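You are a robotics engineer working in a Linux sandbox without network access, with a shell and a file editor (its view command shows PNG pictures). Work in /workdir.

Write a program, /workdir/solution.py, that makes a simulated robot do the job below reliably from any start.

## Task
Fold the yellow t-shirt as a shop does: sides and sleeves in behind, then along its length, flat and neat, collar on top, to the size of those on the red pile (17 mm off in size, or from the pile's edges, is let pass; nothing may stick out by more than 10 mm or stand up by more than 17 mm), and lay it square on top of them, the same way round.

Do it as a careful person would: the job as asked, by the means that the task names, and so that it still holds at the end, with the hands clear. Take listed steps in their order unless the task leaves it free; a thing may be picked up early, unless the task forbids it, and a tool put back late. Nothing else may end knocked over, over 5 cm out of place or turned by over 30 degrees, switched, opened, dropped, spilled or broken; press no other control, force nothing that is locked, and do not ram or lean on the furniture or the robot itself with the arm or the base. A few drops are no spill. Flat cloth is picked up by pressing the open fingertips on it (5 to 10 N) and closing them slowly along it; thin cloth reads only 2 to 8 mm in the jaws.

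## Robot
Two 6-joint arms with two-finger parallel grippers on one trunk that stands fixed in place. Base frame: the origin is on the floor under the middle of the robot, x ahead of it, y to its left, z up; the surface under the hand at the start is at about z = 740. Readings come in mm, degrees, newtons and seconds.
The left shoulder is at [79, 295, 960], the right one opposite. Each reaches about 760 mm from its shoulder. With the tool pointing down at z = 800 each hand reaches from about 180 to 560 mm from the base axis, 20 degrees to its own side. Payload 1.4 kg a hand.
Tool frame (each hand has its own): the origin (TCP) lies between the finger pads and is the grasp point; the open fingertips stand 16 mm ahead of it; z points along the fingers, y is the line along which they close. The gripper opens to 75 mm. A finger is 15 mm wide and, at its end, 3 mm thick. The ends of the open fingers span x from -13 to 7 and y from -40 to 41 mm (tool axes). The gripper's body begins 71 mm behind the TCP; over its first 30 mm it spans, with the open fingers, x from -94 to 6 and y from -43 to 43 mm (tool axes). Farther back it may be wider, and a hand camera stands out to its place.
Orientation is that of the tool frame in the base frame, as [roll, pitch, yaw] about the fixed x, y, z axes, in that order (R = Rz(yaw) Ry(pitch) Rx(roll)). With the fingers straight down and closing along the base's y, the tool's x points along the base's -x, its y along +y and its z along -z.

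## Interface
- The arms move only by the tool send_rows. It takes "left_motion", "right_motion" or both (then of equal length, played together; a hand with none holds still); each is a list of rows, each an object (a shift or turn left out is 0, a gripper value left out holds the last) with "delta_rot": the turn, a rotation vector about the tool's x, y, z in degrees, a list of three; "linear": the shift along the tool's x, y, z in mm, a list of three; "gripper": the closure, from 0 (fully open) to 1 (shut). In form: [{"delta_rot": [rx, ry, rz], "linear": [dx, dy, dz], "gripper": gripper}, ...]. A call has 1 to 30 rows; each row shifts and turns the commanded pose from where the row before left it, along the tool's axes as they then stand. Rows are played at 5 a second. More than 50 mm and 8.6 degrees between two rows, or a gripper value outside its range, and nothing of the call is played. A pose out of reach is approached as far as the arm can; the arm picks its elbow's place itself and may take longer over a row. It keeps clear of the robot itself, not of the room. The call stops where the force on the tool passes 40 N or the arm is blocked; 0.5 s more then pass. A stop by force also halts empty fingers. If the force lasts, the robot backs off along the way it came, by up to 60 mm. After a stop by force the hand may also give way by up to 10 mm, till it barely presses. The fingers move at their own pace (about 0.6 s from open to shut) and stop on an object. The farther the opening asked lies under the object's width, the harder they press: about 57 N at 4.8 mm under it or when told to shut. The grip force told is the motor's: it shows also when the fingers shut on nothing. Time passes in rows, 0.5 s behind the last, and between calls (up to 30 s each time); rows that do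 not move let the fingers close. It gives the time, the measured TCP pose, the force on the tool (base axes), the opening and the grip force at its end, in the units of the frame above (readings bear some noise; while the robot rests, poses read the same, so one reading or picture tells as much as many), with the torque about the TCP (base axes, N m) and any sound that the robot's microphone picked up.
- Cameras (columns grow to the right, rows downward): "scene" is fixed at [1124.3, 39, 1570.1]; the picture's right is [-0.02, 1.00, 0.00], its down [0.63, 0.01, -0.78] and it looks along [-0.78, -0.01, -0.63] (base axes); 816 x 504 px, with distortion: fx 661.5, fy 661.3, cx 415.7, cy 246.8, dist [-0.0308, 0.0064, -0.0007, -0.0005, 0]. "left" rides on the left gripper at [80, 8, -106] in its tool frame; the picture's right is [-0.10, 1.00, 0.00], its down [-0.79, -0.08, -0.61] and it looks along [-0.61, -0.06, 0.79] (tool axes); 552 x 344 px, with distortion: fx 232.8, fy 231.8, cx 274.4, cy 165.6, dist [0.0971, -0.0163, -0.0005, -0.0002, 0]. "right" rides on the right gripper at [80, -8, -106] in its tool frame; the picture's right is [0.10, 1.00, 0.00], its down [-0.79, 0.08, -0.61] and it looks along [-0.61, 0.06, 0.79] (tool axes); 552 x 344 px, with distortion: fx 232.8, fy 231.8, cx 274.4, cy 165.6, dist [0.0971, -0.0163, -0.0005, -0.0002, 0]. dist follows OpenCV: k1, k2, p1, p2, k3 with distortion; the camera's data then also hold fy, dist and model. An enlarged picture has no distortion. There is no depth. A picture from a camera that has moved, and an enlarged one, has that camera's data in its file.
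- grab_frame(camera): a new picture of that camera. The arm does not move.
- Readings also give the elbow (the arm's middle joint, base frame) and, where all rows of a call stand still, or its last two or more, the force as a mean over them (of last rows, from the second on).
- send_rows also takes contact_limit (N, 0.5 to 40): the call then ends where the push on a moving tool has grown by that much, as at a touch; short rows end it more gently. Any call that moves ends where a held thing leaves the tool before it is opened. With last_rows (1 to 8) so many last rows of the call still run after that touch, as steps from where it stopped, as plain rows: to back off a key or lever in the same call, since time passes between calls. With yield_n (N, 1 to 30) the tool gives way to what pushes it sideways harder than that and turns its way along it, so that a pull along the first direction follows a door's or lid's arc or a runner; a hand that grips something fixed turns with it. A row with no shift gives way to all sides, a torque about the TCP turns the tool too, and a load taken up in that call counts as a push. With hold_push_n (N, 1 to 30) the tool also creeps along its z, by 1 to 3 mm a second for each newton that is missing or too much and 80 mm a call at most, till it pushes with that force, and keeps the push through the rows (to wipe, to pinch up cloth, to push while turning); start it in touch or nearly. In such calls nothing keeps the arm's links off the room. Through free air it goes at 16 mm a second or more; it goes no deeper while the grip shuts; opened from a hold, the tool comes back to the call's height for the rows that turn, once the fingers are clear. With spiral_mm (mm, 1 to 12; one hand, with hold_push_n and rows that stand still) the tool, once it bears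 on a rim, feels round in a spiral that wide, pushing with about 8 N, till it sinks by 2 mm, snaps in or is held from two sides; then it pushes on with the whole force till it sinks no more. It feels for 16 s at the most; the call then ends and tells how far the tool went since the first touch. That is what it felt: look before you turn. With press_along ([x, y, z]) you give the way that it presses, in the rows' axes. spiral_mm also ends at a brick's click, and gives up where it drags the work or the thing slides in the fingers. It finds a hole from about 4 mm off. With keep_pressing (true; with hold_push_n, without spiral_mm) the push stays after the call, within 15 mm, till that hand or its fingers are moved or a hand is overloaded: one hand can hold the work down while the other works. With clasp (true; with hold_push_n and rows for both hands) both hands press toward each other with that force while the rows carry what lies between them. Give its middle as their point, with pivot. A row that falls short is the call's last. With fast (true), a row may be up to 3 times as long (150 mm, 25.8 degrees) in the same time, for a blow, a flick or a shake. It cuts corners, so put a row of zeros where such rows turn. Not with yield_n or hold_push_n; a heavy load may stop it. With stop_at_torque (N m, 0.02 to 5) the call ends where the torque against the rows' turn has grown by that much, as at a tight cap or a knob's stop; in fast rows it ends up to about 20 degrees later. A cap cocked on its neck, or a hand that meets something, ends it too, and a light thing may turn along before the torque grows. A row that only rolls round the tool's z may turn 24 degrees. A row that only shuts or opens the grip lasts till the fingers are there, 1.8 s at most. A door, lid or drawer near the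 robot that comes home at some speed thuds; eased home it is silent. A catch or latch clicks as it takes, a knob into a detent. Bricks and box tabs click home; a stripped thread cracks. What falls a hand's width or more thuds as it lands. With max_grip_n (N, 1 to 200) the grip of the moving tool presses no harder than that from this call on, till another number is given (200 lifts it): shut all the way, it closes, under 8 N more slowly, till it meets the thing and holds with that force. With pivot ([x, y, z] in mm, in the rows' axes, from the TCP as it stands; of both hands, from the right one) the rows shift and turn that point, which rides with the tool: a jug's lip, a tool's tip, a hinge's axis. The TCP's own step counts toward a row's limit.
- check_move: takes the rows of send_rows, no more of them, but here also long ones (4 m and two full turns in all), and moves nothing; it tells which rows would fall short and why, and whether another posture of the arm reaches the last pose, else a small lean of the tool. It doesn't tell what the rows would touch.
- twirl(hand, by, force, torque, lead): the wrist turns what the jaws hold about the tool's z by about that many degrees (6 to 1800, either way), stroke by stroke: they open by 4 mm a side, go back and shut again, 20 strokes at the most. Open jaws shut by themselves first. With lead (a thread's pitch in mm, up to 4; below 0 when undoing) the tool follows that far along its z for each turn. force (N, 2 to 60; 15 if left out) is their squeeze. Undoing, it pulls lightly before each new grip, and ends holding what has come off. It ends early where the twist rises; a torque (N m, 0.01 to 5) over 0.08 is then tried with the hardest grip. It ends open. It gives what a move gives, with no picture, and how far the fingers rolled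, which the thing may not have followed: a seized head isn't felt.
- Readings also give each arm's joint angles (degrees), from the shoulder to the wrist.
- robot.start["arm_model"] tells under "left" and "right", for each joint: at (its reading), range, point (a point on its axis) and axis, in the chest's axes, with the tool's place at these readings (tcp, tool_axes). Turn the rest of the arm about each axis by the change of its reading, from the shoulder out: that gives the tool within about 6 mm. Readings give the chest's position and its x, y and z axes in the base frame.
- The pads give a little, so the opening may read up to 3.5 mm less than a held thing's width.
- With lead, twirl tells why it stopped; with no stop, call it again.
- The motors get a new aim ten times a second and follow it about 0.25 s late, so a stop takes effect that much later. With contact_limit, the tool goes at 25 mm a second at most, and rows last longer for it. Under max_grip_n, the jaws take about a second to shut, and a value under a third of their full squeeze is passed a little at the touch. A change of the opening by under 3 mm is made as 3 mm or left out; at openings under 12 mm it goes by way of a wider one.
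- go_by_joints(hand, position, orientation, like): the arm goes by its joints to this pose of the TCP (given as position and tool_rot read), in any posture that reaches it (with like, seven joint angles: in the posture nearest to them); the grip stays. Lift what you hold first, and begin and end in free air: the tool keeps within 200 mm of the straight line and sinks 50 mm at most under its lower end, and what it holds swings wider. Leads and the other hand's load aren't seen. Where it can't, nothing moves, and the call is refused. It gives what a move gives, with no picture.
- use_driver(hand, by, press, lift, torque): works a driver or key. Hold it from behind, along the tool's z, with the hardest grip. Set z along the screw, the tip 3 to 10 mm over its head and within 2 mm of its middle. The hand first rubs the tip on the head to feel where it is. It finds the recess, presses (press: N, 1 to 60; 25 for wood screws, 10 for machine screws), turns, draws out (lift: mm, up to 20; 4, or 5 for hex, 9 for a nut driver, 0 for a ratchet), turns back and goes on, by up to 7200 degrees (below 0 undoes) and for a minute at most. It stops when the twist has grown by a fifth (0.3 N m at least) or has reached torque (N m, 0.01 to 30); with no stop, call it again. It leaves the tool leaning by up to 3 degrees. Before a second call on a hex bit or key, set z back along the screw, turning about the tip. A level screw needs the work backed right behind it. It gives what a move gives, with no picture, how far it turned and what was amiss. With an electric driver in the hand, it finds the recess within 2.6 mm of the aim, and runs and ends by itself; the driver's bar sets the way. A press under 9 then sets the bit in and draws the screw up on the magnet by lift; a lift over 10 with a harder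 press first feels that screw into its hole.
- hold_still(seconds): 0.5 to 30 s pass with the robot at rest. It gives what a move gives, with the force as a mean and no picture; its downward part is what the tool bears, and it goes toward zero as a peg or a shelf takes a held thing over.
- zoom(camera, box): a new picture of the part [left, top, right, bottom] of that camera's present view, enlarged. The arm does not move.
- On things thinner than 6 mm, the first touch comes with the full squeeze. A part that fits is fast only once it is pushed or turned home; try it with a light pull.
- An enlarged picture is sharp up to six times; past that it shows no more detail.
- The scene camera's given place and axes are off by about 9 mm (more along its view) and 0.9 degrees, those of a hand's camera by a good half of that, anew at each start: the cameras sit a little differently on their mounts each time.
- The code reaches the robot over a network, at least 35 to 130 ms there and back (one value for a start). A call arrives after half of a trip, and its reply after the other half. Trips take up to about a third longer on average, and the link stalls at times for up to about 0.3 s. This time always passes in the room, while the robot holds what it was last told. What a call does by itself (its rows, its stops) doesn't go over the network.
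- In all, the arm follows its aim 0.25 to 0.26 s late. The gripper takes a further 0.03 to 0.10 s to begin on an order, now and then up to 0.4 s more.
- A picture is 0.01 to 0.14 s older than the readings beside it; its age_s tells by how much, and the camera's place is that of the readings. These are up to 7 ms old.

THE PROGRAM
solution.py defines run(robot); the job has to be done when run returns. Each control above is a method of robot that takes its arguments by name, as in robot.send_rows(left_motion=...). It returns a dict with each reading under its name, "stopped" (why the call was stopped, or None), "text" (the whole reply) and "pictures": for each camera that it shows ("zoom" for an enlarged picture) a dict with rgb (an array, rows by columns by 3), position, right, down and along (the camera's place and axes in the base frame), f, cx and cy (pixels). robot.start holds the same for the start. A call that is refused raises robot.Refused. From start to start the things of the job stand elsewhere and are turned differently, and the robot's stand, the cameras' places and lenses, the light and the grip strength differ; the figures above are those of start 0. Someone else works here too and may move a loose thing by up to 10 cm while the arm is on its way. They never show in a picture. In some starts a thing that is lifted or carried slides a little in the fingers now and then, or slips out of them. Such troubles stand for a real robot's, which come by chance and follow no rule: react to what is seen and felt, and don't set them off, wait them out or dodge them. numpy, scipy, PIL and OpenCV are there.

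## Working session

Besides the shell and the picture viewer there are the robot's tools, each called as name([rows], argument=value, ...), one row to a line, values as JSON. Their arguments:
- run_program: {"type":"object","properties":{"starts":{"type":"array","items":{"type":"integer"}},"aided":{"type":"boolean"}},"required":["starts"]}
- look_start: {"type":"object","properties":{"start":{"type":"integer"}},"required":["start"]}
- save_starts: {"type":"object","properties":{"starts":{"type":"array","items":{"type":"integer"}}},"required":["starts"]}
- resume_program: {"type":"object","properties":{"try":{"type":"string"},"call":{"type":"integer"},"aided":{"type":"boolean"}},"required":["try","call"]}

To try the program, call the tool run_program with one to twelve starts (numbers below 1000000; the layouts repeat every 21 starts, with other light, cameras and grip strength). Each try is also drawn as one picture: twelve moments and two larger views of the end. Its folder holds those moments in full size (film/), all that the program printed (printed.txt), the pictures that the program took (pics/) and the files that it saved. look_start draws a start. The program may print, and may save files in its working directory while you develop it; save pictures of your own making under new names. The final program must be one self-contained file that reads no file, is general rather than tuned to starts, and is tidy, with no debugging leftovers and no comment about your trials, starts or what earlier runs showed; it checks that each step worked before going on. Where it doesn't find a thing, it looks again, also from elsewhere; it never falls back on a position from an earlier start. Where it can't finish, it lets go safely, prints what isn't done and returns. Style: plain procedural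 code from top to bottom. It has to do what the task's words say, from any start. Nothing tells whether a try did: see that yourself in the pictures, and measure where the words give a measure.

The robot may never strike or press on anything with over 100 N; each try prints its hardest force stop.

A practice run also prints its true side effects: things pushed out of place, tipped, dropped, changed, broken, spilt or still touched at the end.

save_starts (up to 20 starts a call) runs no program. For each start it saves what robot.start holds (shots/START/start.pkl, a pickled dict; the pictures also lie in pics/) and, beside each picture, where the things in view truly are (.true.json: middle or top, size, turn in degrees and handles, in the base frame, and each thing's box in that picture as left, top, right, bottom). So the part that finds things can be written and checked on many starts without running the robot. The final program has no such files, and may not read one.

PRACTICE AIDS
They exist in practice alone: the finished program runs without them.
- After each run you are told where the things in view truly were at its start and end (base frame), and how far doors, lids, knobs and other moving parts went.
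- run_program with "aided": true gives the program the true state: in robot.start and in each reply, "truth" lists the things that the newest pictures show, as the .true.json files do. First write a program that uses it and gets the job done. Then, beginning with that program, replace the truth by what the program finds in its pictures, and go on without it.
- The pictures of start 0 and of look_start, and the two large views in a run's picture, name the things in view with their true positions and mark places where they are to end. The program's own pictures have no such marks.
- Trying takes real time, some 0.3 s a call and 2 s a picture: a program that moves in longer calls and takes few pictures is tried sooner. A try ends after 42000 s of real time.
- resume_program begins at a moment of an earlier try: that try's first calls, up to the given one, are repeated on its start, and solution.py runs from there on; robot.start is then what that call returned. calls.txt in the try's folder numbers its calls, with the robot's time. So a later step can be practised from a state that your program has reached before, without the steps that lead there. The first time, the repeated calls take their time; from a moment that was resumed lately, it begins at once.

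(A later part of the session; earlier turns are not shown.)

```bash
cd /workdir/dev; cat parts/p0_head.py parts/p1_arm.py
```

```text
"""Spread a crumpled yellow t-shirt, fold it as a shop does and lay it on the red pile.

Lengths are in mm and angles in degrees; places are in the robot's base frame.
"""
import itertools
from types import SimpleNamespace

import cv2
import numpy as np
from scipy import ndimage
from scipy.optimize import least_squares, minimize
from scipy.spatial import cKDTree
from scipy.spatial.transform import Rotation

HANDS = ("left", "right")
SIDE = {"left": 1, "right": -1}
OTHER = {"left": "right", "right": "left"}
TABLE_HEIGHT = 740.0


class GiveUp(Exception):
    """A step could not be done; the text says which."""


# ---------------------------------------------------------------- geometry

def turn(axis, degrees):
    """Rotation matrices about x, y or z (axis 0, 1 or 2)."""
    a = np.radians(np.asarray(degrees, float))
    i, j = (axis + 1) % 3, (axis + 2) % 3
    m = np.zeros(a.shape + (3, 3))
    m[..., axis, axis] = 1
    m[..., i, i] = m[..., j, j] = np.cos(a)
    m[..., j, i] = np.sin(a)
    m[..., i, j] = -np.sin(a)
    return m


def twist(vector):
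    return Rotation.from_rotvec(vector, degrees=True).as_matrix()


def length(v):
    return np.linalg.norm(v, axis=-1)


def unit(v):
    return v / np.maximum(length(v), 1e-9)[..., None]


def bearing(v):
    return np.degrees(np.arctan2(v[..., 1], v[..., 0]))


def heading(degrees):
    a = np.radians(degrees)
    return np.stack([np.cos(a), np.sin(a)], -1)


def wrap(degrees, period=360):
    return (degrees + period / 2) % period - period / 2


def at_height(xy, z):
    xy = np.asarray(xy, float)
    return np.stack(np.broadcast_arrays(xy[..., 0], xy[..., 1], z), -1)


def to_table(pose, points):
    """Points given in a flat frame (x, y, turn), as places on the table."""
    return np.asarray(points, float) @ turn(2, pose[2])[:2, :2].T + pose[:2]


def from_table(pose, points):
    return (np.asarray(points, float) - pose[:2]) @ turn(2, pose[2])[:2, :2]


def between(a, b, count):
    """So many even steps from a, left out, to b."""
    return np.linspace(a, b, max(int(np.ceil(count)), 1) + 1)[1:]


def disk(radius):
    return cv2.getStructuringElement(cv2.MORPH_ELLIPSE, (2 * radius + 1, 2 * radius + 1))
# ---------------------------------------------------------------- the arms

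JOINT_LOW = np.array([-148.0, -88, 24, -88, 20, -118])
JOINT_HIGH = np.array([173.0, 118, 175, 88, 160, 118])
STIFFNESS = np.array([80.0, 80, 80, 10, 10, 10])         # N m per radian
UPPER_ARM, FOREARM, FOREARM_CRANK, WRIST = 264.0, 252.3, 13.76, 73.8
WRIST_TO_TIP = np.array([47.0, 0, 182.5])                # tool axes; the tip is midway between the fingertips
TIP_TO_TCP = np.array([-3.0, 0, -16])
FULL_OPENING = 75.0
PLATFORM = np.array([[-60.0, -420, 833], [180, 420, 893]])
# Balls that cover a gripper and its camera: place from the tip in tool axes, and radius.
HAND_BALLS = np.array([[77.0, 0, -122, 20], [30, 0, -140, 16], [-47, 0, -135, 34], [-12, 30, -98, 16],
                       [-12, -30, -98, 16], [-82, 30, -98, 16], [-82, -30, -98, 16], [-18, 0, -55, 18]])
BALL_RADII = np.r_[[40.0, 40, 52, 40, 40, 42, 40, 36], HAND_BALLS[:, 3]]
PARKED = np.array([-55.0, -15, 95, 75, 90, 0])


def arm_model(hand, errors):
    """An arm with these errors: of its joints (offset, sag, play), of its camera and of its root."""
    offset, sag, play, camera_shift, camera_turn, shift, tilt = np.split(errors, [6, 12, 18, 21, 24, 27])
    return SimpleNamespace(side=SIDE[hand], root=[60, 300 * SIDE[hand], 960] + shift, upright=twist(np.r_[tilt, 0]),
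                           offset=offset, sag=sag, play=play, camera_shift=camera_shift, camera_turn=camera_turn)


AS_TOLD = {hand: arm_model(hand, np.zeros(29)) for hand in HANDS}


def arm_chain(arm, q):
    """For joint angles: a point on each joint's axis, the axes, the tip's place and the tool's axes."""
    q, s = np.moveaxis(np.asarray(q, float), -1, 0), arm.side
    plane = arm.upright @ turn(2, -s * q[0])
    shoulder = arm.root + 20 * plane[..., 0]
    elbow = shoulder + UPPER_ARM * (plane @ turn(1, q[1]))[..., 2]
    knuckle = elbow + FOREARM * (plane @ turn(1, q[1] + q[2] - FOREARM_CRANK))[..., 2]
    pitched = plane @ turn(1, q[1] + q[2] + q[3])
    wrist = knuckle + WRIST * pitched[..., 2]
    tool = pitched @ turn(0, -s * (q[4] - 90)) @ turn(2, -s * q[5])
    points = np.stack([shoulder - 20 * plane[..., 0], shoulder, elbow, knuckle, wrist, wrist], -2)
    axes = np.stack([-s * plane[..., 2]] + 3 * [plane[..., 1]] + [-s * pitched[..., 0], -s * tool[..., 2]], -2)
    return points, axes, wrist + tool @ WRIST_TO_TIP, tool


def tip_pose(arm, q):
    return arm_chain(arm, q)[2:]


def joints_for(arm, tip, tool):
    """Joint angles for a pose; beyond the arm's reach the elbow comes out straight, outside its range."""
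    s = arm.side
    wrist = (tip - tool @ WRIST_TO_TIP - arm.root) @ arm.upright
    swing = bearing(wrist)
    m = turn(2, -swing) @ (arm.upright.T @ tool)
    pitch = (np.arctan2(m[..., 0, 2], m[..., 2, 2]) + 1) % (2 * np.pi) - 1
    out = length(wrist[..., :2]) - 20 - WRIST * np.sin(pitch)
    up = wrist[..., 2] - WRIST * np.cos(pitch)
    bend = np.arccos(np.clip((out ** 2 + up ** 2 - UPPER_ARM ** 2 - FOREARM ** 2) / (2 * UPPER_ARM * FOREARM), -1, 1))
    shoulder = np.degrees(np.arctan2(out, up) - np.arctan2(FOREARM * np.sin(bend), UPPER_ARM + FOREARM * np.cos(bend)))
    elbow = np.degrees(bend) + FOREARM_CRANK
    return np.stack([-s * swing, shoulder, elbow, np.degrees(pitch) - shoulder - elbow,
                     90 + s * np.degrees(np.arcsin(np.clip(m[..., 1, 2], -1, 1))),
                     -s * np.degrees(np.arctan2(m[..., 1, 0], m[..., 1, 1]))], -1)


def pointing_down(yaw, lean=0.0, roll=0.0):
    """Tool axes with the fingers down and leaning toward yaw; with no roll the jaws close across that way."""
    return turn(2, yaw) @ turn(1, 180 - np.asarray(lean, float)) @ turn(2, roll)


def joint_room(arm, q):
    return np.minimum(q - arm.offset - JOINT_LOW, JOINT_HIGH - q + arm.offset).min(-1)


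def arm_balls(arm, q):
    points, axes, tip, tool = arm_chain(arm, q)
    _, shoulder, elbow, knuckle, wrist, _ = np.moveaxis(points, -2, 0)
    links = [(2 * shoulder + elbow) / 3, (shoulder + 2 * elbow) / 3, elbow, (2 * elbow + knuckle) / 3,
             (elbow + 2 * knuckle) / 3, knuckle, wrist + 60 * arm.side * axes[..., 4, :], wrist]
    return np.concatenate([np.stack(links, -2), tip[..., None, :] + HAND_BALLS[:, :3] @ np.swapaxes(tool, -1, -2)], -2)


def room_around(balls, floor):
    """Least gap from an arm to the robot's platform and to the level `floor`."""
    outside = np.maximum(np.maximum(PLATFORM[0] - balls, balls - PLATFORM[1]), 0)
    return (np.minimum(length(outside) - 14, balls[..., 2] - floor) - BALL_RADII)[..., 2:].min(-1)


def room_between(balls, others):
    squares = (balls ** 2).sum(-1)[..., None] + (others ** 2).sum(-1)[..., None, :] - 2 * balls @ np.swapaxes(others, -1, -2)
    return (np.sqrt(np.abs(squares)) - BALL_RADII[:, None] - BALL_RADII).min((-1, -2))


def weight_torques(arm, q):
    """Torque of the arm's own weight about each joint, N m."""
    points, axes, _, tool = arm_chain(arm, q)
    _, shoulder, elbow, knuckle, wrist, _ = np.moveaxis(points, -2, 0)
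    masses = [(1.4, (shoulder + elbow) / 2), (0.95, (elbow + knuckle) / 2), (0.46, 0.2 * knuckle + 0.8 * wrist),
              (0.38, wrist), (0.7, wrist + tool @ [5, 0, 80])]
    return sum((np.cross(place[..., None, :] - points, [0, 0, -0.00981 * mass]) * axes).sum(-1) * (np.arange(6) <= link)
               for link, (mass, place) in enumerate(masses, 1))


def joint_error(arm, torques):
    """How far the joints truly stand from their readings."""
    return arm.offset + arm.sag * torques + arm.play * np.tanh(torques / 0.05)


def pushing(arm, q, force):
    """The joint aim with which the soft arm, held at q, pushes its tip with this force."""
    points, axes, tip, _ = arm_chain(arm, q)
    return q + np.degrees((np.cross(tip[..., None, :] - points, force) * axes).sum(-1) / 1000 / STIFFNESS)


def as_read(arm, q):
    return q - joint_error(arm, weight_torques(arm, q))


def as_true(arm, q):
    return q + joint_error(arm, weight_torques(arm, q))


def read_joints(reply, hand):
    tool = Rotation.from_euler("xyz", reply[hand + "_tool_rot"], degrees=True).as_matrix()
    return joints_for(AS_TOLD[hand], reply[hand + "_position"] - tool @ TIP_TO_TCP, tool)


def joints_now(bot, hand):
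    return as_true(bot.arms[hand], read_joints(bot.reply, hand))


def joints_aimed(bot, hand):
    return as_true(bot.arms[hand], bot.aim[hand])


def tip_now(bot, hand):
    return tip_pose(bot.arms[hand], joints_now(bot, hand))[0]


def row_steps(hand, path):
    """Shifts and turns of the TCP, in its own axes, along a path of joint angles."""
    tip, tool = tip_pose(AS_TOLD[hand], path)
    back = np.swapaxes(tool[:-1], 1, 2)
    shifts = (back @ np.diff(tip + tool @ TIP_TO_TCP, axis=0)[..., None])[..., 0]
    return shifts, Rotation.from_matrix(back @ tool[1:]).as_rotvec(degrees=True)


def play(bot, paths, openings=(), speed=220.0):
    """Move the hands together through true joint angles, with an opening (or None) for each step.

    Steps too long for one row at this speed (mm a second, one for all steps or for each) are divided.
    Tells whether the move ran to its end.
    """
    count = max(len(path) for path in paths.values())
    paths = {hand: np.vstack([bot.aim[hand], as_read(bot.arms[hand], np.array(path))])[np.minimum(np.arange(count + 1), len(path))]
             for hand, path in paths.items()}
    parts = np.ones(count, int)
    for hand, path in paths.items():
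        path[1:] = np.clip(path[1:], JOINT_LOW, JOINT_HIGH - 1.5)
        shifts, turns = row_steps(hand, path)
        parts = np.maximum(parts, np.ceil(np.maximum(5 * length(shifts) / speed, length(turns) / 17) - 0.1).astype(int))
    rows = {}
    for hand, path in paths.items():
        fine = np.vstack([path[:1]] + [between(a, b, n) for a, b, n in zip(path, path[1:], parts)])
        rows[hand] = [{"linear": s.tolist(), "delta_rot": t.tolist()} for s, t in zip(*row_steps(hand, fine))]
        for index, opening in zip(np.cumsum(parts) - parts, openings):
            if opening is not None:
                rows[hand][index]["gripper"] = float(1 - opening / FULL_OPENING)
        bot.aim[hand] = path[-1]
    fast = any(length(row["linear"]) > 49.9 or length(row["delta_rot"]) > 8.55 for hand in rows for row in rows[hand])
    for first in range(0, parts.sum(), 30):
        bot.reply = bot.robot.send_rows(**{hand + "_motion": rows[hand][first:first + 30] for hand in rows}, fast=bool(fast))
        if bot.reply["stopped"] or "out of reach" in bot.reply["text"]:
            for hand in rows:
                bot.aim[hand] = read_joints(bot.reply, hand)
                bot.aim_lost.add(hand)
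            return False
    return True


def travel(bot, goals, opening=None):
    """Bring hands through free air to these joint angles, by a way on which the arms meet nothing."""
    ways = {}
    for hand, arm in bot.arms.items():
        start = joints_aimed(bot, hand)
        goal = goals.get(hand, start)
        middle = (start + goal) / 2
        raised = np.r_[middle[0], middle[1] - 15, middle[2:]]
        drawn_in = np.r_[min(middle[0], 10), 0, 90, 70, 90, middle[5]]
        ways[hand] = []
        for via in [middle, raised, start, goal, drawn_in] if hand in goals else [start]:
            q = np.vstack([start, between(start, via, 8), between(via, goal, 8)])
            balls = arm_balls(arm, q)
            gaps = [room_around(balls, bot.table_z + 60), tip_pose(arm, q)[0][:, 2] - bot.table_z - 130]
            ways[hand].append(SimpleNamespace(q=q, balls=balls, gaps=gaps))

    def shortfall(pair):
        gaps = [room_between(pair[0].balls, pair[1].balls) - 25] + pair[0].gaps + pair[1].gaps
        return round(sum(max(min(gap[0], gap[-1], 0) - gap.min(), 0) for gap in gaps) / 3)

    best = dict(zip(HANDS, min(itertools.product(ways["left"], ways["right"]), key=shortfall)))
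    return play(bot, {hand: best[hand].q[[4, 8, 12, 16]] for hand in goals}, [opening], 480)


def regain_aim(bot):
    """After a move that was cut short the commanded pose is unknown: command a known one."""
    for hand in sorted(bot.aim_lost):
        tip, tool = tip_pose(AS_TOLD[hand], bot.aim[hand])
        try:
            bot.reply = bot.robot.go_by_joints(hand=hand, position=(tip + tool @ TIP_TO_TCP).tolist(),
                                               orientation=Rotation.from_matrix(tool).as_euler("xyz", degrees=True).tolist(),
                                               like=bot.reply[hand + "_joint angles"])
            bot.aim_lost.discard(hand)
        except bot.robot.Refused:
            bot.aim[hand] = read_joints(bot.reply, hand)
```

```bash
cd /workdir/dev; cat parts/p2_sight.py
```

```text
# ---------------------------------------------------------------- cameras

TABLE_TINT = np.array([0.175, 0.125])                    # log green over red, and over blue
# What the open gripper hides in the left hand's picture; the right hand's is its mirror image.
GRIPPER_OUTLINE = np.array([[205, 128], [228, 135], [228, 272], [268, 272], [272, 240], [328, 240], [316, 135],
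                            [340, 118], [385, 175], [455, 225], [508, 288], [462, 344], [120, 344], [58, 280],
                            [110, 220], [170, 178]])
FINGERTIPS = np.array([[1.5, -39.5, 0], [1.5, 39.5, 0]])  # from the tip, with the gripper open
# Expected errors of an arm, in the order of arm_model, and their spread.
ARM_ERRORS = np.r_[np.zeros(6), 0, 0.05, 0.05, 0.3, 0.2, 0.2, 0, 0.1, 0.1, 0.1, 0.1, 0.15, np.zeros(9), 0, -0.9]
ARM_SPREAD = np.r_[[0.35] * 3, 2.5, 2, 2.5, 1e-3, 0.03, 0.04, 0.12, 0.15, 0.1, 1e-3, [0.05] * 5, [4] * 3, [0.35] * 3,
                   [20] * 3, 0.25, 0.3]
MID_POSTURE = np.array([0.0, 30, 105, 45, 90, 0])        # here the readings place the tip best
SCENE_SPREAD = np.r_[[7.0] * 3, [0.7] * 3]


def gripper_mask(hand):
    outline = GRIPPER_OUTLINE if hand == "left" else np.c_[549 - GRIPPER_OUTLINE[:, 0], GRIPPER_OUTLINE[:, 1]]
    return cv2.fillPoly(np.zeros((344, 552), np.uint8), [outline], 1) > 0


def tints(rgb):
    level = np.log(cv2.GaussianBlur(rgb.astype(np.float32), (0, 0), 0.7) + 4)
    return level[..., 1] - level[..., 0], level[..., 1] - level[..., 2], np.exp(level[..., 1])


def colour_cast(rgb):
    """A camera's cast, judged by the green of the table."""
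    over_red, over_blue, light = tints(rgb)
    table = (over_red + over_blue > 0.2) & (over_red > 0.06) & (over_blue > 0) & (light > 70)
    if table.sum() < 500:
        return np.zeros(2)
    return np.array([np.median(over_red[table]), np.median(over_blue[table])]) - TABLE_TINT


def colour_masks(rgb, cast):
    """Three layers: where a picture shows the table, the yellow shirt and the red shirts."""
    over_red, over_blue, light = tints(rgb)
    over_red, over_blue = over_red - cast[0], over_blue - cast[1]
    table = (over_red + over_blue > 0.16) & (over_red > -0.01) & (over_blue > 0.02) & (over_blue < 0.33) & (light > 45)
    yellow = (over_blue >= 0.33) & (over_red > -0.08 - 0.3 * over_blue) & (over_red < 0.1)
    red = (over_red < -0.25) & (over_blue < 0.12)
    return np.dstack([table, yellow, red]).astype(np.uint8) * 255


def rays(lens, pixels):
    """Directions, in the camera's axes, in which these pixels look."""
    matrix = np.array([[lens["f"], 0, lens["cx"]], [0, lens.get("fy", lens["f"]), lens["cy"]], [0, 0, 1]])
    flat = cv2.undistortPoints(np.asarray(pixels, float).reshape(-1, 1, 2), matrix,
                               np.asarray(lens.get("dist", np.zeros(5)), float))
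    return unit(at_height(flat[:, 0], 1.0))


def pixels_of(lens, points):
    """Where points, given in the camera's axes, show in its picture."""
    x, y = (np.clip(points[..., i] / np.maximum(points[..., 2], 1e-3), -3, 3) for i in (0, 1))
    k1, k2, p1, p2 = (float(k) for k in lens.get("dist", np.zeros(5))[:4])
    r2 = np.minimum(x * x + y * y, 3)
    bulge = 1 + k1 * r2 + k2 * r2 * r2
    return np.stack([lens["cx"] + lens["f"] * (x * bulge + 2 * p1 * x * y + p2 * (r2 + 2 * x * x)),
                     lens["cy"] + lens.get("fy", lens["f"]) * (y * bulge + p1 * (r2 + 2 * y * y) + 2 * p2 * x * y)], -1)


def on_level(place, directions, z):
    return (place + directions * (z - place[2]) / np.minimum(directions[..., 2:], -1e-3))[..., :2]


def told_pose(picture):
    axes = np.c_[picture["right"], picture["down"], picture["along"]]
    return np.array(picture["position"], float), Rotation.from_matrix(axes).as_matrix()


def table_rim(lens, table, hidden):
    """Short stretches of the table's rim in a picture, each as the rays to its two ends."""
    _, labels, stats, _ = cv2.connectedComponentsWithStats(cv2.morphologyEx(table, cv2.MORPH_OPEN, disk(2)))
    table = ((stats[:, 4] > 1500)[labels] & (labels > 0)).astype(np.uint8)
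    contours = [c[:, 0] for c in cv2.findContours(table, cv2.RETR_EXTERNAL, cv2.CHAIN_APPROX_NONE)[0]]
    if not contours:
        return np.zeros((0, 2, 3))
    usable = np.pad(~hidden[4:-4, 4:-4], 4)
    ends = [rays(lens, ndimage.gaussian_filter1d(c.astype(float), 2, axis=0, mode="wrap")[::12]) for c in contours]
    flat = [(e[:, :2] / e[:, 2:] * lens["f"]).astype(np.float32) for e in ends]
    hull = cv2.convexHull(np.vstack(flat))
    stretches = []
    for contour, end, points in zip(contours, ends, flat):
        good = usable[contour[::12, 1], contour[::12, 0]] & [cv2.pointPolygonTest(hull, p.tolist(), True) < 4 for p in points]
        stretches.append(np.stack([end[:-1], end[1:]], 1)[good[:-1] & good[1:]])
    return np.vstack(stretches)


def fingertip_pixels(bot, hand):
    """Where the open fingertips show: the tops of what stays dark in all of a hand's pictures. NaN if unclear."""
    place, axes = bot.mounts[hand]
    found = np.full((2, 2), np.nan)
    for finger, (x, y) in enumerate(pixels_of(bot.lenses[hand], (FINGERTIPS - place) @ axes).astype(int)):
        light = np.percentile([view.rgb[y - 24:y + 24, x - 28:x + 28, 1] for view in bot.views if view.camera == hand], 75, 0)
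        labels, _ = ndimage.label(light < (np.median(light[:8]) + np.percentile(light[-8:], 15)) / 2)
        rows, columns = np.nonzero((labels > 0) & (labels == labels[-1, light[-1].argmin()]))
        if len(rows) > 20 and rows[0] > 0:
            found[finger] = x - 28 + columns[:5].mean(), y - 24.5 + rows[:5].mean()
    return found


def make_view(bot, camera, picture):
    lens = {key: picture[key] for key in ("f", "fy", "cx", "cy", "dist") if key in picture}
    view = SimpleNamespace(camera=camera, lens=lens, rgb=picture["rgb"], told=told_pose(picture), nudge=np.zeros(3),
                           masks=colour_masks(picture["rgb"], bot.casts[camera]))
    if camera in HANDS:
        view.q = read_joints(bot.reply, camera)
        view.torques = weight_torques(AS_TOLD[camera], view.q)
    return view


def whole_view(bot, camera, picture):
    """A camera's whole picture, with the marks in it that serve to calibrate."""
    view = make_view(bot, camera, picture)
    hidden = gripper_mask(camera) if camera in HANDS else np.zeros(view.rgb.shape[:2], bool)
    view.rim = table_rim(view.lens, view.masks[..., 0].copy(), hidden)
    return view


def snap(bot, camera):
    return whole_view(bot, camera, bot.robot.grab_frame(camera=camera)["pictures"][camera])


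def camera_pose(bot, view, arm=None):
    """The true place and axes of the camera that took a view."""
    if view.camera not in HANDS:
        return view.told[0] + bot.scene_errors[:3], view.told[1] @ twist(bot.scene_errors[3:] + view.nudge)
    arm = arm or bot.arms[view.camera]
    tip, tool = tip_pose(arm, view.q + joint_error(arm, view.torques))
    place, axes = bot.mounts[view.camera]
    return tip + tool @ (place + arm.camera_shift), tool @ axes @ twist(arm.camera_turn + view.nudge)


# ---------------------------------------------------------------- calibration on the table's rim

# Postures, the same for both arms, that work every joint while the cameras see the table.
SURVEY = np.array([[-45.0, -5, 135, 10, 120, -105], [-25, 30, 40, 55, 65, -105], [15, 35, 60, 75, 65, -90],
                   [25, 10, 35, 80, 85, -80], [0, 30, 75, 50, 60, -60], [-50, 25, 95, 80, 45, -30],
                   [35, -15, 75, 75, 65, -35], [20, 0, 90, 70, 55, 5], [30, -15, 105, 80, 100, 40],
                   [10, 50, 40, 60, 110, 70]])[::-1]


def rim_on_table(bot, view):
    """Middles and outward bearings of a view's stretches of rim."""
    place, axes = camera_pose(bot, view)
    ends = on_level(place, view.rim @ axes.T, bot.table_z)
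    return ends.mean(1), bearing(ends[:, 1] - ends[:, 0]) - 90


def rim_sides(bot, view):
    return np.round((rim_on_table(bot, view)[1] - bot.table[0]) / 90).astype(int) % 4


def guess_table(bot):
    """The table as its turn and the distances of its four edges from the origin."""
    middles, outward = (np.concatenate(x) for x in zip(*(rim_on_table(bot, view) for view in bot.views)))
    middles, outward = middles[length(middles) < 1600], outward[length(middles) < 1600]
    if len(middles) < 40:
        raise GiveUp("the table's edges were not found")
    angle = max(range(-45, 45), key=lambda a: np.exp(-(wrap(outward - a, 90) / 5) ** 2).sum())
    reaches = []
    for side in angle + 90 * np.arange(4):
        along = np.abs(wrap(outward - side)) < 15
        reaches.append(np.median(middles[along] @ heading(side)) if along.sum() > 5 else 3000.0)
    bot.table = np.array([angle] + reaches)


def rim_misfit(place, axes, rim, sides, table, table_z):
    """By what angle, in radians, rays to the rim from cameras at these places miss the table's edges."""
    outward = table[0] + 90 * sides
    normals = unit(np.cross(at_height(heading(outward) * table[1 + sides, None], table_z) - place, at_height(heading(outward + 90), 0)))
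    return ((axes @ rim[..., None])[..., 0] * normals).sum(1)


def calibrate(bot, tolerances):
    """Fit the errors of both arms and all cameras, and the table's place, to the rim and fingertips seen so far."""
    spread = np.r_[ARM_SPREAD, ARM_SPREAD, SCENE_SPREAD, 20, [300] * 4, 1.5]
    expected = np.r_[ARM_ERRORS, ARM_ERRORS, np.zeros(6), bot.table, TABLE_HEIGHT]
    owned = {"left": np.arange(29), "right": np.arange(29, 58), "scene": np.arange(58, 64)}
    x = np.r_[bot.errors, bot.table, bot.table_z]

    def misfit(x, camera):
        views = [view for view in bot.views if view.camera == camera]
        errors, firm = x[owned[camera]], []
        if camera in HANDS:
            arm, (place, axes) = arm_model(camera, errors), bot.mounts[camera]
            fingertips = pixels_of(bot.lenses[camera], (FINGERTIPS - place - arm.camera_shift) @ axes @ twist(arm.camera_turn))
            off_reading = tip_pose(arm, as_true(arm, MID_POSTURE))[0] - tip_pose(AS_TOLD[camera], MID_POSTURE)[0]
            firm = np.r_[np.nan_to_num(fingertips - bot.fingertips[camera]).ravel(), off_reading / 3]
            places, turns = camera_pose(bot, SimpleNamespace(camera=camera, nudge=0, q=np.array([view.q for view in views]),
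                                                             torques=np.array([view.torques for view in views])), arm)
        else:
            places, turns = (np.array([views[0].told[0] + errors[:3]]), np.array([views[0].told[1] @ twist(errors[3:])]))
        owner = np.repeat(np.arange(len(views)), [len(view.rim) for view in views])
        rim = np.vstack([view.rim[:, 0] for view in views])
        return np.r_[rim_misfit(places[owner], turns[owner], rim, sides[camera], x[64:69], x[69]) * views[0].lens["f"], firm]

    for tolerance in tolerances:
        sides = {camera: np.concatenate([rim_sides(bot, view) for view in bot.views if view.camera == camera]) for camera in owned}
        normal, gradient = np.eye(len(x)), (x - expected) / spread
        for camera, own in owned.items():
            now = misfit(x, camera)
            slopes = np.zeros((len(now), len(x)))
            for column in np.r_[own, 64:70]:
                slopes[:, column] = (misfit(x + 1e-4 * spread * (np.arange(len(x)) == column), camera) - now) / 1e-4
            weights = 0.5 / tolerance ** 2 / (1 + (now / tolerance) ** 2) ** 2
            weights[len(sides[camera]):] = 1 / (1 + (now[len(sides[camera]):] / 15) ** 2)
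            normal += slopes.T * weights @ slopes
            gradient += slopes.T * weights @ now
        x = x - spread * np.linalg.solve(normal, gradient)
        set_errors(bot, x[:64])
        bot.table, bot.table_z = x[64:69], x[69]


def set_errors(bot, errors):
    bot.errors, bot.scene_errors = errors, errors[58:]
    bot.arms = {"left": arm_model("left", errors[:29]), "right": arm_model("right", errors[29:58])}


def settle_view(bot, view):
    """Take out what play in the joints has left of a single view's error."""
    sides = rim_sides(bot, view)

    def misfit(nudge):
        view.nudge = nudge
        return np.r_[rim_misfit(*camera_pose(bot, view), view.rim[:, 0], sides, bot.table, bot.table_z) * view.lens["f"], nudge / 0.2]

    view.nudge = least_squares(misfit, np.zeros(3), loss="cauchy", f_scale=1.5, max_nfev=12).x


def table_room(bot, points):
    """How far points lie inside the table's rim."""
    return (bot.table[1:] - points @ heading(bot.table[0] + 90 * np.arange(4)).T).min(-1)


def wake(robot):
    """All that the program knows about the robot, set up from the start's readings."""
    start = robot.start
    bot = SimpleNamespace(robot=robot, reply=start, aim={hand: read_joints(start, hand) for hand in HANDS}, aim_lost=set(),
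                          table=None, table_z=TABLE_HEIGHT, pile=None, mounts={}, lenses={}, fingertips={},
                          casts={camera: colour_cast(picture["rgb"]) for camera, picture in start["pictures"].items()})
    set_errors(bot, np.r_[ARM_ERRORS, ARM_ERRORS, np.zeros(6)])
    for hand in HANDS:
        tip, tool = tip_pose(AS_TOLD[hand], bot.aim[hand])
        place, axes = told_pose(start["pictures"][hand])
        bot.mounts[hand] = tool.T @ (place - tip), tool.T @ axes
        bot.lenses[hand] = start["pictures"][hand]
    bot.views = [whole_view(bot, camera, picture) for camera, picture in start["pictures"].items()]
    bot.lookouts = {hand: lookouts(hand) for hand in HANDS}
    return bot


def survey(bot):
    for posture in SURVEY:
        travel(bot, {hand: posture for hand in HANDS}, FULL_OPENING)
        bot.views += [snap(bot, hand) for hand in HANDS]
    bot.fingertips = {hand: fingertip_pixels(bot, hand) for hand in HANDS}
    guess_table(bot)
    calibrate(bot, (20, 12, 7, 4, 2, 1.2, 1))


# ---------------------------------------------------------------- the table seen from above

CELL = 2.0
MAP_ORIGIN = np.array([-200.0, -900.0])
MAP_SHAPE = (600, 900)


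def map_points(cells):
    return MAP_ORIGIN + CELL * np.asarray(cells, float)


def map_value(layer, points):
    return ndimage.map_coordinates(layer, np.moveaxis((points - MAP_ORIGIN) / CELL, -1, 0), order=1, output=float, mode="nearest")


def lookouts(hand):
    """Postures from which a hand can look, high above the table and on its own side of the robot."""
    q = np.random.default_rng(0).uniform([-75, -30, 30, 30, 35, -110], [45, 60, 130, 82, 145, 110], (12000, 6))
    balls = arm_balls(AS_TOLD[hand], q)
    tip, tool = tip_pose(AS_TOLD[hand], q)
    return q[(room_around(balls, 930) > 10) & (tip[:, 2] > 930) & ((SIDE[hand] * balls[..., 1] - BALL_RADII).min(1) > 20)
             & (SIDE[hand] * tip[:, 1] > 60) & (balls[:, 5:, 0].min(1) > 90) & (tool[:, 2, 2] < -0.6)][:2500]


def sight_quality(bot, hand, postures, points):
    """How well a hand's camera sees each point from each posture: 0 for not at all, 1 for straight from above."""
    tip, tool = tip_pose(bot.arms[hand], postures)
    place = tip + tool @ bot.mounts[hand][0]
    sight = points - place[:, None]
    clear = np.pad(~ndimage.binary_dilation(gripper_mask(hand), iterations=5)[10:-10, 10:-10], 10)
    x, y = np.moveaxis(np.clip(pixels_of(bot.lenses[hand], sight @ (tool @ bot.mounts[hand][1])), 0, [551, 343]).astype(int), -1, 0)
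    seen = clear[y, x]
    for z in PLATFORM[:, 2]:
        crossing = place[:, None, :2] + sight[..., :2] * (z - place[:, None, 2:]) / sight[..., 2:]
        seen &= ((crossing < PLATFORM[0, :2]) | (crossing > PLATFORM[1, :2])).any(-1)
    return seen * (0.3 + 0.7 * (sight[..., 2] / length(sight)) ** 2)


def look_at(bot, points, views, hands=HANDS):
    """New views of places on the table, from the postures that add most to the given views.

    Gives none where these already show the places about as well as they can be seen.
    """
    points = at_height(points[np.linspace(0, len(points) - 1, 120).astype(int)], bot.table_z)
    quality = {hand: sight_quality(bot, hand, bot.lookouts[hand], points) for hand in hands}
    covered = {hand: np.zeros(len(points)) for hand in HANDS}
    for view in views:
        if view.camera in HANDS:
            seen = sight_quality(bot, view.camera, as_true(bot.arms[view.camera], view.q)[None], points)[0]
            covered[view.camera] = np.maximum(covered[view.camera], seen)
    best = np.max([quality[hand].max(0) for hand in hands], 0)
    if len(views) > 3 and (np.maximum(*covered.values()) < 0.78 * best).sum() < 2:
        return []
    goals = {}
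    for hand in sorted(hands, key=lambda h: -quality[h].sum(1).max()):
        gain = (np.maximum(quality[hand] - np.maximum(*covered.values()), 0) ** 1.5
                + 0.1 * np.maximum(quality[hand] - covered[hand], 0) + 0.02 * quality[hand]).sum(1)
        goals[hand] = bot.lookouts[hand][gain.argmax()]
        covered[hand] = np.maximum(covered[hand], quality[hand][gain.argmax()])
    travel(bot, goals, FULL_OPENING)
    if hands == HANDS:
        regain_aim(bot)
    new = [snap(bot, hand) for hand in hands]
    if len(bot.views) < 50 and hands == HANDS:
        bot.views += new
        calibrate(bot, (1,))
    for view in new:
        settle_view(bot, view)
    return new


def seen_at(bot, view, layer, points):
    """What a layer of a view shows at a grid of points in space; 0 outside the picture."""
    place, axes = camera_pose(bot, view)
    pixels = pixels_of(view.lens, (points - place.astype(np.float32)) @ axes.astype(np.float32))
    return cv2.remap(layer, pixels.astype(np.float32), None, cv2.INTER_LINEAR)


def colour_map(bot, views, colour, z):
    """The largest patch at height z that some view shows in a colour (1 yellow, 2 red) and none shows as bare table."""
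    points = at_height(map_points(np.moveaxis(np.indices(MAP_SHAPE), 0, -1)), z).astype(np.float32)
    shown = np.zeros(MAP_SHAPE + (3,), bool)
    for view in views:
        masks = view.masks.copy()
        if view.camera not in HANDS:
            masks[..., 0] = cv2.erode(masks[..., 0], disk(2))
        shown |= seen_at(bot, view, masks, points) > [230, 127, 127]
    patch = shown[..., colour] & ~shown[..., 0] & (table_room(bot, points[..., :2]) > (12 if colour == 2 else -8))
    patch = cv2.morphologyEx(patch.astype(np.uint8), cv2.MORPH_CLOSE, disk(1))
    labels, count = ndimage.label(cv2.morphologyEx(patch, cv2.MORPH_OPEN, disk(1)))
    largest = 1 + np.argmax(np.bincount(labels.ravel(), minlength=2)[1:])
    return ndimage.binary_fill_holes(labels == largest)


def outline_of(patch):
    """The rim of a patch as points about 4 mm apart, counter-clockwise."""
    contour = max(cv2.findContours(patch.astype(np.uint8), cv2.RETR_EXTERNAL, cv2.CHAIN_APPROX_NONE)[0], key=len)
    return map_points(ndimage.gaussian_filter1d(contour[:, 0, ::-1].astype(float), 1, axis=0, mode="wrap"))[::2]


def shape_of(patch):
    """A patch with its outline, its cells and a map of the distance from it (below 0 inside)."""
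    inside, outside = (cv2.distanceTransform(x.astype(np.uint8), cv2.DIST_L2, 5) for x in (patch, ~patch))
    return SimpleNamespace(patch=patch, outline=outline_of(patch), points=map_points(np.argwhere(patch)),
                           distance=CELL * np.where(patch, 0.5 - inside, outside - 0.5))


def find_patch(bot, colour, z, near, name):
    """Look for a coloured thing round the points `near`, or all over the table; look again till it is seen whole."""
    everywhere = np.mgrid[100:800:35, -750:750:35].reshape(2, -1).T.astype(float)
    everywhere = everywhere[table_room(bot, everywhere) > 0]
    views, shape = [], None
    for _ in range(6):
        new = look_at(bot, everywhere if near is None else near, views)
        if not new:
            break
        views += new if views else [snap(bot, "scene")] + new
        patch = colour_map(bot, views, colour, z)
        shape = shape_of(patch) if patch.sum() * CELL ** 2 > 8000 else None
        near = None if shape is None else map_points(np.argwhere(np.abs(shape.distance - 10) < 15))
    if shape is None:
        raise GiveUp(f"the {name} was not found")
    shape.views = views
    return shape
```

```bash
cd /workdir/dev; cat parts/p2z_shape.py parts/p3_hands.py
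```

```text
# ---------------------------------------------------------------- the shirt's shape

# One half of the flat shirt's outline in its own frame: x toward the collar, from the collar's top.
SHIRT_LENGTH, HALF_WIDTH = 430.0, 155.0
HALF_SHIRT = np.array([[-16.0, 0], [-12, 30], [0, 53], [-38, 134], [-72, 190], [-109, 243], [-189, 201], [-173, 157],
                       [-SHIRT_LENGTH, HALF_WIDTH], [-SHIRT_LENGTH, 0]])
SLEEVE_TIP, HEM_CORNER = HALF_SHIRT[5], HALF_SHIRT[8]
SHIRT_CORNERS = np.vstack([HALF_SHIRT, HALF_SHIRT[-2::-1] * [1, -1]])
SHIRT_RIM = np.vstack([between(a, b, length(b - a) / 7) for a, b in zip(SHIRT_CORNERS, SHIRT_CORNERS[1:])])
RIM_X, RIM_Y = SHIRT_RIM[:, 0], np.abs(SHIRT_RIM[:, 1])
TOP_RIM = RIM_X > -200
COLLAR_RIM = RIM_X > -22
HEM_RIM = RIM_X < -270
BODY_RIM = (RIM_X < -215) | COLLAR_RIM
CUFF_RIM = (SHIRT_RIM[:, 1] > 0) & (SHIRT_RIM @ [-0.47, 0.88] > 238) & TOP_RIM


def mirrored(point):
    return np.array([point, point]) * [[1, 1], [1, -1]]


def outward(outline, reach):
    """Bearings of a counter-clockwise outline's outer side."""
    return bearing(np.roll(outline, -reach, 0) - np.roll(outline, reach, 0)) - 90


def rim_gaps(shirt, pose, rim=SHIRT_RIM):
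    """For each point of a model's rim: how far outside the shirt it lies, and how well it lies on the outline (0 to 1)."""
    places = to_table(pose, rim)
    nearest = cKDTree(shirt.outline).query(places)[1]
    skew = wrap(outward(shirt.outline, 3)[nearest] - outward(rim, 2) - pose[2])
    gaps = map_value(shirt.distance, places)
    return gaps, np.exp(-(gaps / 9) ** 2 - (skew / 30) ** 2)


def settle_pose(shirt, pose, points):
    return least_squares(lambda p: map_value(shirt.distance, to_table(p, points)), pose, loss="cauchy", f_scale=4,
                         x_scale=[1, 1, 0.3], diff_step=None, max_nfev=25).x


def match_rim(shirt, part, rim=SHIRT_RIM):
    """The pose in which a part of a model's rim lies best on the shirt's outline, and the share of it that does."""
    outline, bearings = shirt.outline[::2], outward(shirt.outline, 3)[::2]
    points, middle = rim[part], rim[part].mean(0)
    corner = outline.mean(0) - 600
    peaks = []
    for angle in np.arange(0, 360, 3.0):
        seen, model = np.nonzero(np.abs(wrap(bearings[:, None] - outward(rim, 2)[part] - angle)) < 20)
        cells = np.clip((outline[seen] - to_table(np.array([0, 0, angle]), points[model] - middle) - corner) / 6, 0, 199).astype(int)
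        votes = cv2.GaussianBlur(np.bincount(cells @ [200, 1], minlength=40000).reshape(200, 200).astype(np.float32), (0, 0), 1.1)
        place = corner + 6 * (np.array(np.unravel_index(votes.argmax(), votes.shape)) + 0.5)
        peaks.append((votes.max(), np.r_[to_table(np.r_[place, angle], -middle), angle]))
    heights = np.array([height for height, _ in peaks])
    summits = np.flatnonzero(heights == ndimage.maximum_filter1d(heights, 7, mode="wrap"))
    poses = [settle_pose(shirt, peaks[i][1], points) for i in summits[np.argsort(-heights[summits])[:5]]]
    shares = [rim_gaps(shirt, pose, rim)[1][part].mean() for pose in poses]
    return poses[np.argmax(shares)], max(shares)


def covered(shirt, points):
    return (map_value(shirt.distance, points) < 0).mean()


def cloth_around(shirt, radius):
    """For each point of the outline, the share of a disk round it that is cloth: a quarter at a square corner."""
    counts = cKDTree(shirt.points).query_ball_point(shirt.outline, radius, return_length=True)
    return counts * CELL ** 2 / (np.pi * radius ** 2)


def tip_near(shirt, place, reach):
    """The sharpest point of the outline near a place; None if the outline has no tip there."""
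    distance = length(shirt.outline - place)
    bluntness = np.where(distance < reach, cloth_around(shirt, 40), 1)
    best = np.argmin(bluntness + 0.001 * distance)
    return shirt.outline[best] if bluntness[best] < 0.38 else None


def grip_at_tip(shirt, tip):
    """Where to pinch a tip of the outline, and the bearing along which the jaws should close."""
    inward = unit(shirt.points[length(shirt.points - tip) < 40].mean(0) - tip)
    return tip + PINCH.inset * inward, bearing(inward) + PINCH.across


def measure_folded(shape, pose):
    """A folded shirt near a pose whose x runs toward the collar: the pose of its middle, and its length and width."""
    for _ in range(3):
        x, y = from_table(pose, shape.outline).T
        facing = wrap(outward(shape.outline, 4) - pose[2])
        along = (x > x.min() + 25) & (x < x.max() - 45)
        left, right = along & (np.abs(facing - 90) < 40), along & (np.abs(facing + 90) < 40)
        bottom = (np.abs(facing) > 140) & (x < x.min() + 30)
        if min(left.sum(), right.sum(), bottom.sum()) < 5:
            raise GiveUp("the folded shirt has no clear edges")
        slopes = [np.polyfit(x[side], y[side], 1)[0] for side in (left, right)]
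        low, high = np.array([np.median(x[bottom]), np.median(y[right])]), np.array([x.max(), np.median(y[left])])
        pose = np.r_[to_table(pose, (low + high) / 2), pose[2] + np.degrees(np.mean(slopes))]
    return pose, high - low
# ---------------------------------------------------------------- handling cloth

PINCH = SimpleNamespace(opening=36.0, force=7.0, inset=18.0, across=0.0, drop=12.0)
PINCH_LEANS = np.array([-30.0, -15, 0, 10, 20, 28, 35, 40, 44])
# Ways to hold a hand that carries cloth: its lean away from the shoulder, its lean sideways and its roll.
STANCES = np.array(list(itertools.product(range(-30, 121, 15), range(-40, 41, 20), range(-120, 121, 15))), float)
UNFIT = 100.0                                            # the strain of a posture that can't be taken


def off_box(points, low, high):
    """Distance from points to a box, below 0 inside."""
    outside = np.maximum(low - points, points - high)
    return length(np.maximum(outside, 0)) + np.minimum(outside.max(-1), 0)


def off_pile(bot, points):
    return off_box(from_table(bot.pile.pose, points), -bot.pile.size / 2, bot.pile.size / 2)


def off_platform(points):
    return off_box(points, PLATFORM[0, :2], PLATFORM[1, :2])


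def lying_room(bot, points):
    """How far points lie inside the part of the table that is free and can be seen."""
    return np.minimum(np.minimum(table_room(bot, points) + 10, off_pile(bot, points) - 10), off_platform(points) + 20)


def pinching_room(bot, hand, points):
    """How far points lie inside the part of the table where a hand can pinch."""
    radius = length(points - bot.arms[hand].root[:2])
    return np.min([662 - radius, off_platform(points) - 40, table_room(bot, points) - 20, off_pile(bot, points) - 35], 0)


def laying_room(bot, hand, points):
    """How far points lie inside the part of the table where a hand can put cloth down."""
    radius = length(points - bot.arms[hand].root[:2])
    return np.min([720 - radius, off_platform(points) - 40, off_pile(bot, points) - 35], 0)


def pair_room(bot, places):
    """Roughly the room between the arms with their hands at these places, by hand; below 0 where they meet or cross."""
    rooms = []
    for hand in HANDS:
        root = bot.arms[hand].root[:2]
        way, other = places[hand] - root, places[OTHER[hand]] - root
        along = np.clip((other * way).sum(-1) / length(way) ** 2, 0, 1)[..., None]
        behind = SIDE[hand] * wrap(bearing(other) - bearing(way)) > 0
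        rooms.append(np.where(behind, -1, 1) * length(other - along * way))
    return np.where(np.maximum(*rooms) > 0, np.abs(rooms).min(0), -50) - 120


def ease(*rooms):
    """One figure for several margins, each given for a few points: the less, the easier."""
    return sum((np.exp(-np.maximum(room, 0) / 25) + np.maximum(-room, 0) / 4).sum(tuple(range(1, room.ndim))) for room in rooms)


def lifting_room(bot, hand, tips):
    return np.minimum(765 - length(tips - bot.arms[hand].root), length(tips[..., :2] - bot.arms[hand].root[:2]) - 190)


def strain(bot, hand, q, others=None):
    """How ill postures suit an arm, by the room left to its joints and around its links."""
    arm = bot.arms[hand]
    balls = arm_balls(arm, q)
    gap = room_around(balls, np.where(off_pile(bot, balls[..., :2]) < BALL_RADII, bot.pile.top, bot.table_z))
    if others is not None:
        gap = np.minimum(gap, room_between(balls, others))
    room = joint_room(arm, q)
    return 3 * np.exp(-np.maximum(room, 0) / 7) + 3 * np.exp(-np.maximum(gap, 0) / 15) + UNFIT * ((room < 2) | (gap < 7))


def pinch_posture(bot, hand, point, jaws, slack, others=None):
    """The best posture with both fingertips on the table at a point, and its strain.

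    The jaws should close along the bearing `jaws`; to miss that by `slack` degrees counts as a strain of 1.
    """
    miss, lean = (x.ravel() for x in np.meshgrid(np.arange(0, 360, 10.0), PINCH_LEANS))
    tips = at_height(point, bot.table_z + 7 * np.abs(np.sin(np.radians(lean))))
    q = joints_for(bot.arms[hand], tips, pointing_down(jaws + 90 + miss, lean))
    cost = strain(bot, hand, q, others) + (wrap(miss, 180) / slack) ** 2 + 0.5 * (lean / 40) ** 2 + 0.3 * (q[:, 5] / 90) ** 2
    return q[cost.argmin()], cost.min()


def stance_tools(arm, tips, stances):
    lean, sideways, roll = np.moveaxis(stances, -1, 0)
    return turn(2, bearing(tips - arm.root)) @ (turn(1, 180 - lean) @ turn(0, sideways) @ turn(2, roll))


def turn_about_vertical(tools, first):
    m = tools @ first.T
    return np.degrees(np.arctan2(m[..., 1, 0] - m[..., 0, 1], m[..., 0, 0] + m[..., 1, 1]))


def plan_carry(bot, hand, start, tips, turns, slack, others=None):
    """Postures that take a hand from `start` through these places of its tip, and their worst strain.

    The hand keeps its fingers down as far as it can, and turns about the vertical by `turns`, to within `slack`.
    """
    arm = bot.arms[hand]
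    tools = stance_tools(arm, tips[:, None], STANCES)
    q = joints_for(arm, tips[:, None], tools)
    strains = strain(bot, hand, q, None if others is None else others[:, None])
    costs = (strains + 0.5 * (1 + tools[..., 2, 2])
             + (wrap(turn_about_vertical(tools, tip_pose(arm, start)[1]) - np.reshape(turns, (-1, 1))) / slack) ** 2)
    kept = np.argsort(costs, 1)[:, :250]
    total, last, links = np.zeros(1), start[None], []
    for postures, cost, keep in zip(q, costs, kept):
        steps = total + (((postures[keep, None] - last) / 30) ** 2).sum(-1)
        links.append(steps.argmin(1))
        total, last = steps.min(1) + cost[keep], postures[keep]
    chosen = [total.argmin()]
    for link in links[:0:-1]:
        chosen.insert(0, link[chosen[0]])
    stances = STANCES[kept[np.arange(len(tips)), chosen]]
    rough, smooth = (joints_for(arm, tips, stance_tools(arm, tips, s))
                     for s in (stances, ndimage.gaussian_filter1d(stances, 0.8, axis=0, mode="nearest")))
    path = np.where(strain(bot, hand, smooth, others)[:, None] < UNFIT, smooth, rough)
    return path, strain(bot, hand, path, others).max()


def plan_move(bot, grips, tracks, turns, slack):
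    """Postures to pinch at `grips` (point, bearing of the jaws, its slack) and to carry along `tracks`, for one or two hands."""
    best = None
    for order in itertools.permutations(grips):
        move = SimpleNamespace(starts={}, paths={}, strain=0)
        idle = OTHER[order[0]]
        others = None if idle in grips else np.repeat(arm_balls(bot.arms[idle], PARKED)[None], len(tracks[order[0]]) + 1, 0)
        for hand in order:
            move.starts[hand], first = pinch_posture(bot, hand, *grips[hand], None if others is None else others[0])
            move.paths[hand], worst = plan_carry(bot, hand, move.starts[hand], tracks[hand], turns, slack,
                                                 None if others is None else others[1:])
            move.strain += first + worst
            others = arm_balls(bot.arms[hand], np.vstack([move.starts[hand], move.paths[hand]]))
        if best is None or move.strain < best.strain:
            best = move
        if best.strain < 6:
            break
    return best


def backed_off(bot, hand, q, height):
    """The posture q with the hand raised, and drawn back along its fingers as far as the arm needs."""
    arm = bot.arms[hand]
    tip, tool = tip_pose(arm, q)
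    share = np.linspace(0, 1, 5)[:, None]
    options = joints_for(arm, tip + height * ((1 - share) * [0, 0, 1] + share * tool[:, 2] / min(tool[2, 2], -0.6)), tool)
    return options[np.argmin(strain(bot, hand, options) + share[:, 0])]


def holding(bot, hand):
    return 0.8 < bot.reply[hand + "_gripper_width"] < 25


def pinch(bot, postures):
    """Press the open fingertips on the cloth and close them slowly. Tells whether all hands hold cloth."""
    travel(bot, {hand: backed_off(bot, hand, postures[hand], 130) if hand in postures else PARKED for hand in HANDS}, PINCH.opening)
    regain_aim(bot)
    openings = [None] * 4 + list(np.linspace(PINCH.opening, 13, 4)[1:]) + [0, None]
    forces = PINCH.force + 0.15 * np.arange(-3, 4)
    paths = {hand: [backed_off(bot, hand, q, 30), backed_off(bot, hand, q, 4)]
             + [pushing(bot.arms[hand], q, [0, 0, -force]) for force in forces] for hand, q in postures.items()}
    return play(bot, paths, openings, np.r_[260, [130] * 8]) and all(holding(bot, hand) for hand in postures)


def let_go(bot, hands):
    """Open the fingers and lift the hands off the cloth."""
    postures = {hand: joints_aimed(bot, hand) for hand in hands}
    play(bot, {hand: [backed_off(bot, hand, q, height) for height in (0.5, 1, 25, 80, 160)] for hand, q in postures.items()},
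         [PINCH.opening], np.array([150, 150, 150, 300, 450]))


def carry_out(bot, move, speed):
    """Pinch, carry and let go. Tells whether the cloth stayed in the fingers all the way."""
    done = pinch(bot, move.starts) and play(bot, move.paths, speed=speed) and all(holding(bot, hand) for hand in move.paths)
    let_go(bot, move.paths)
    return done
```

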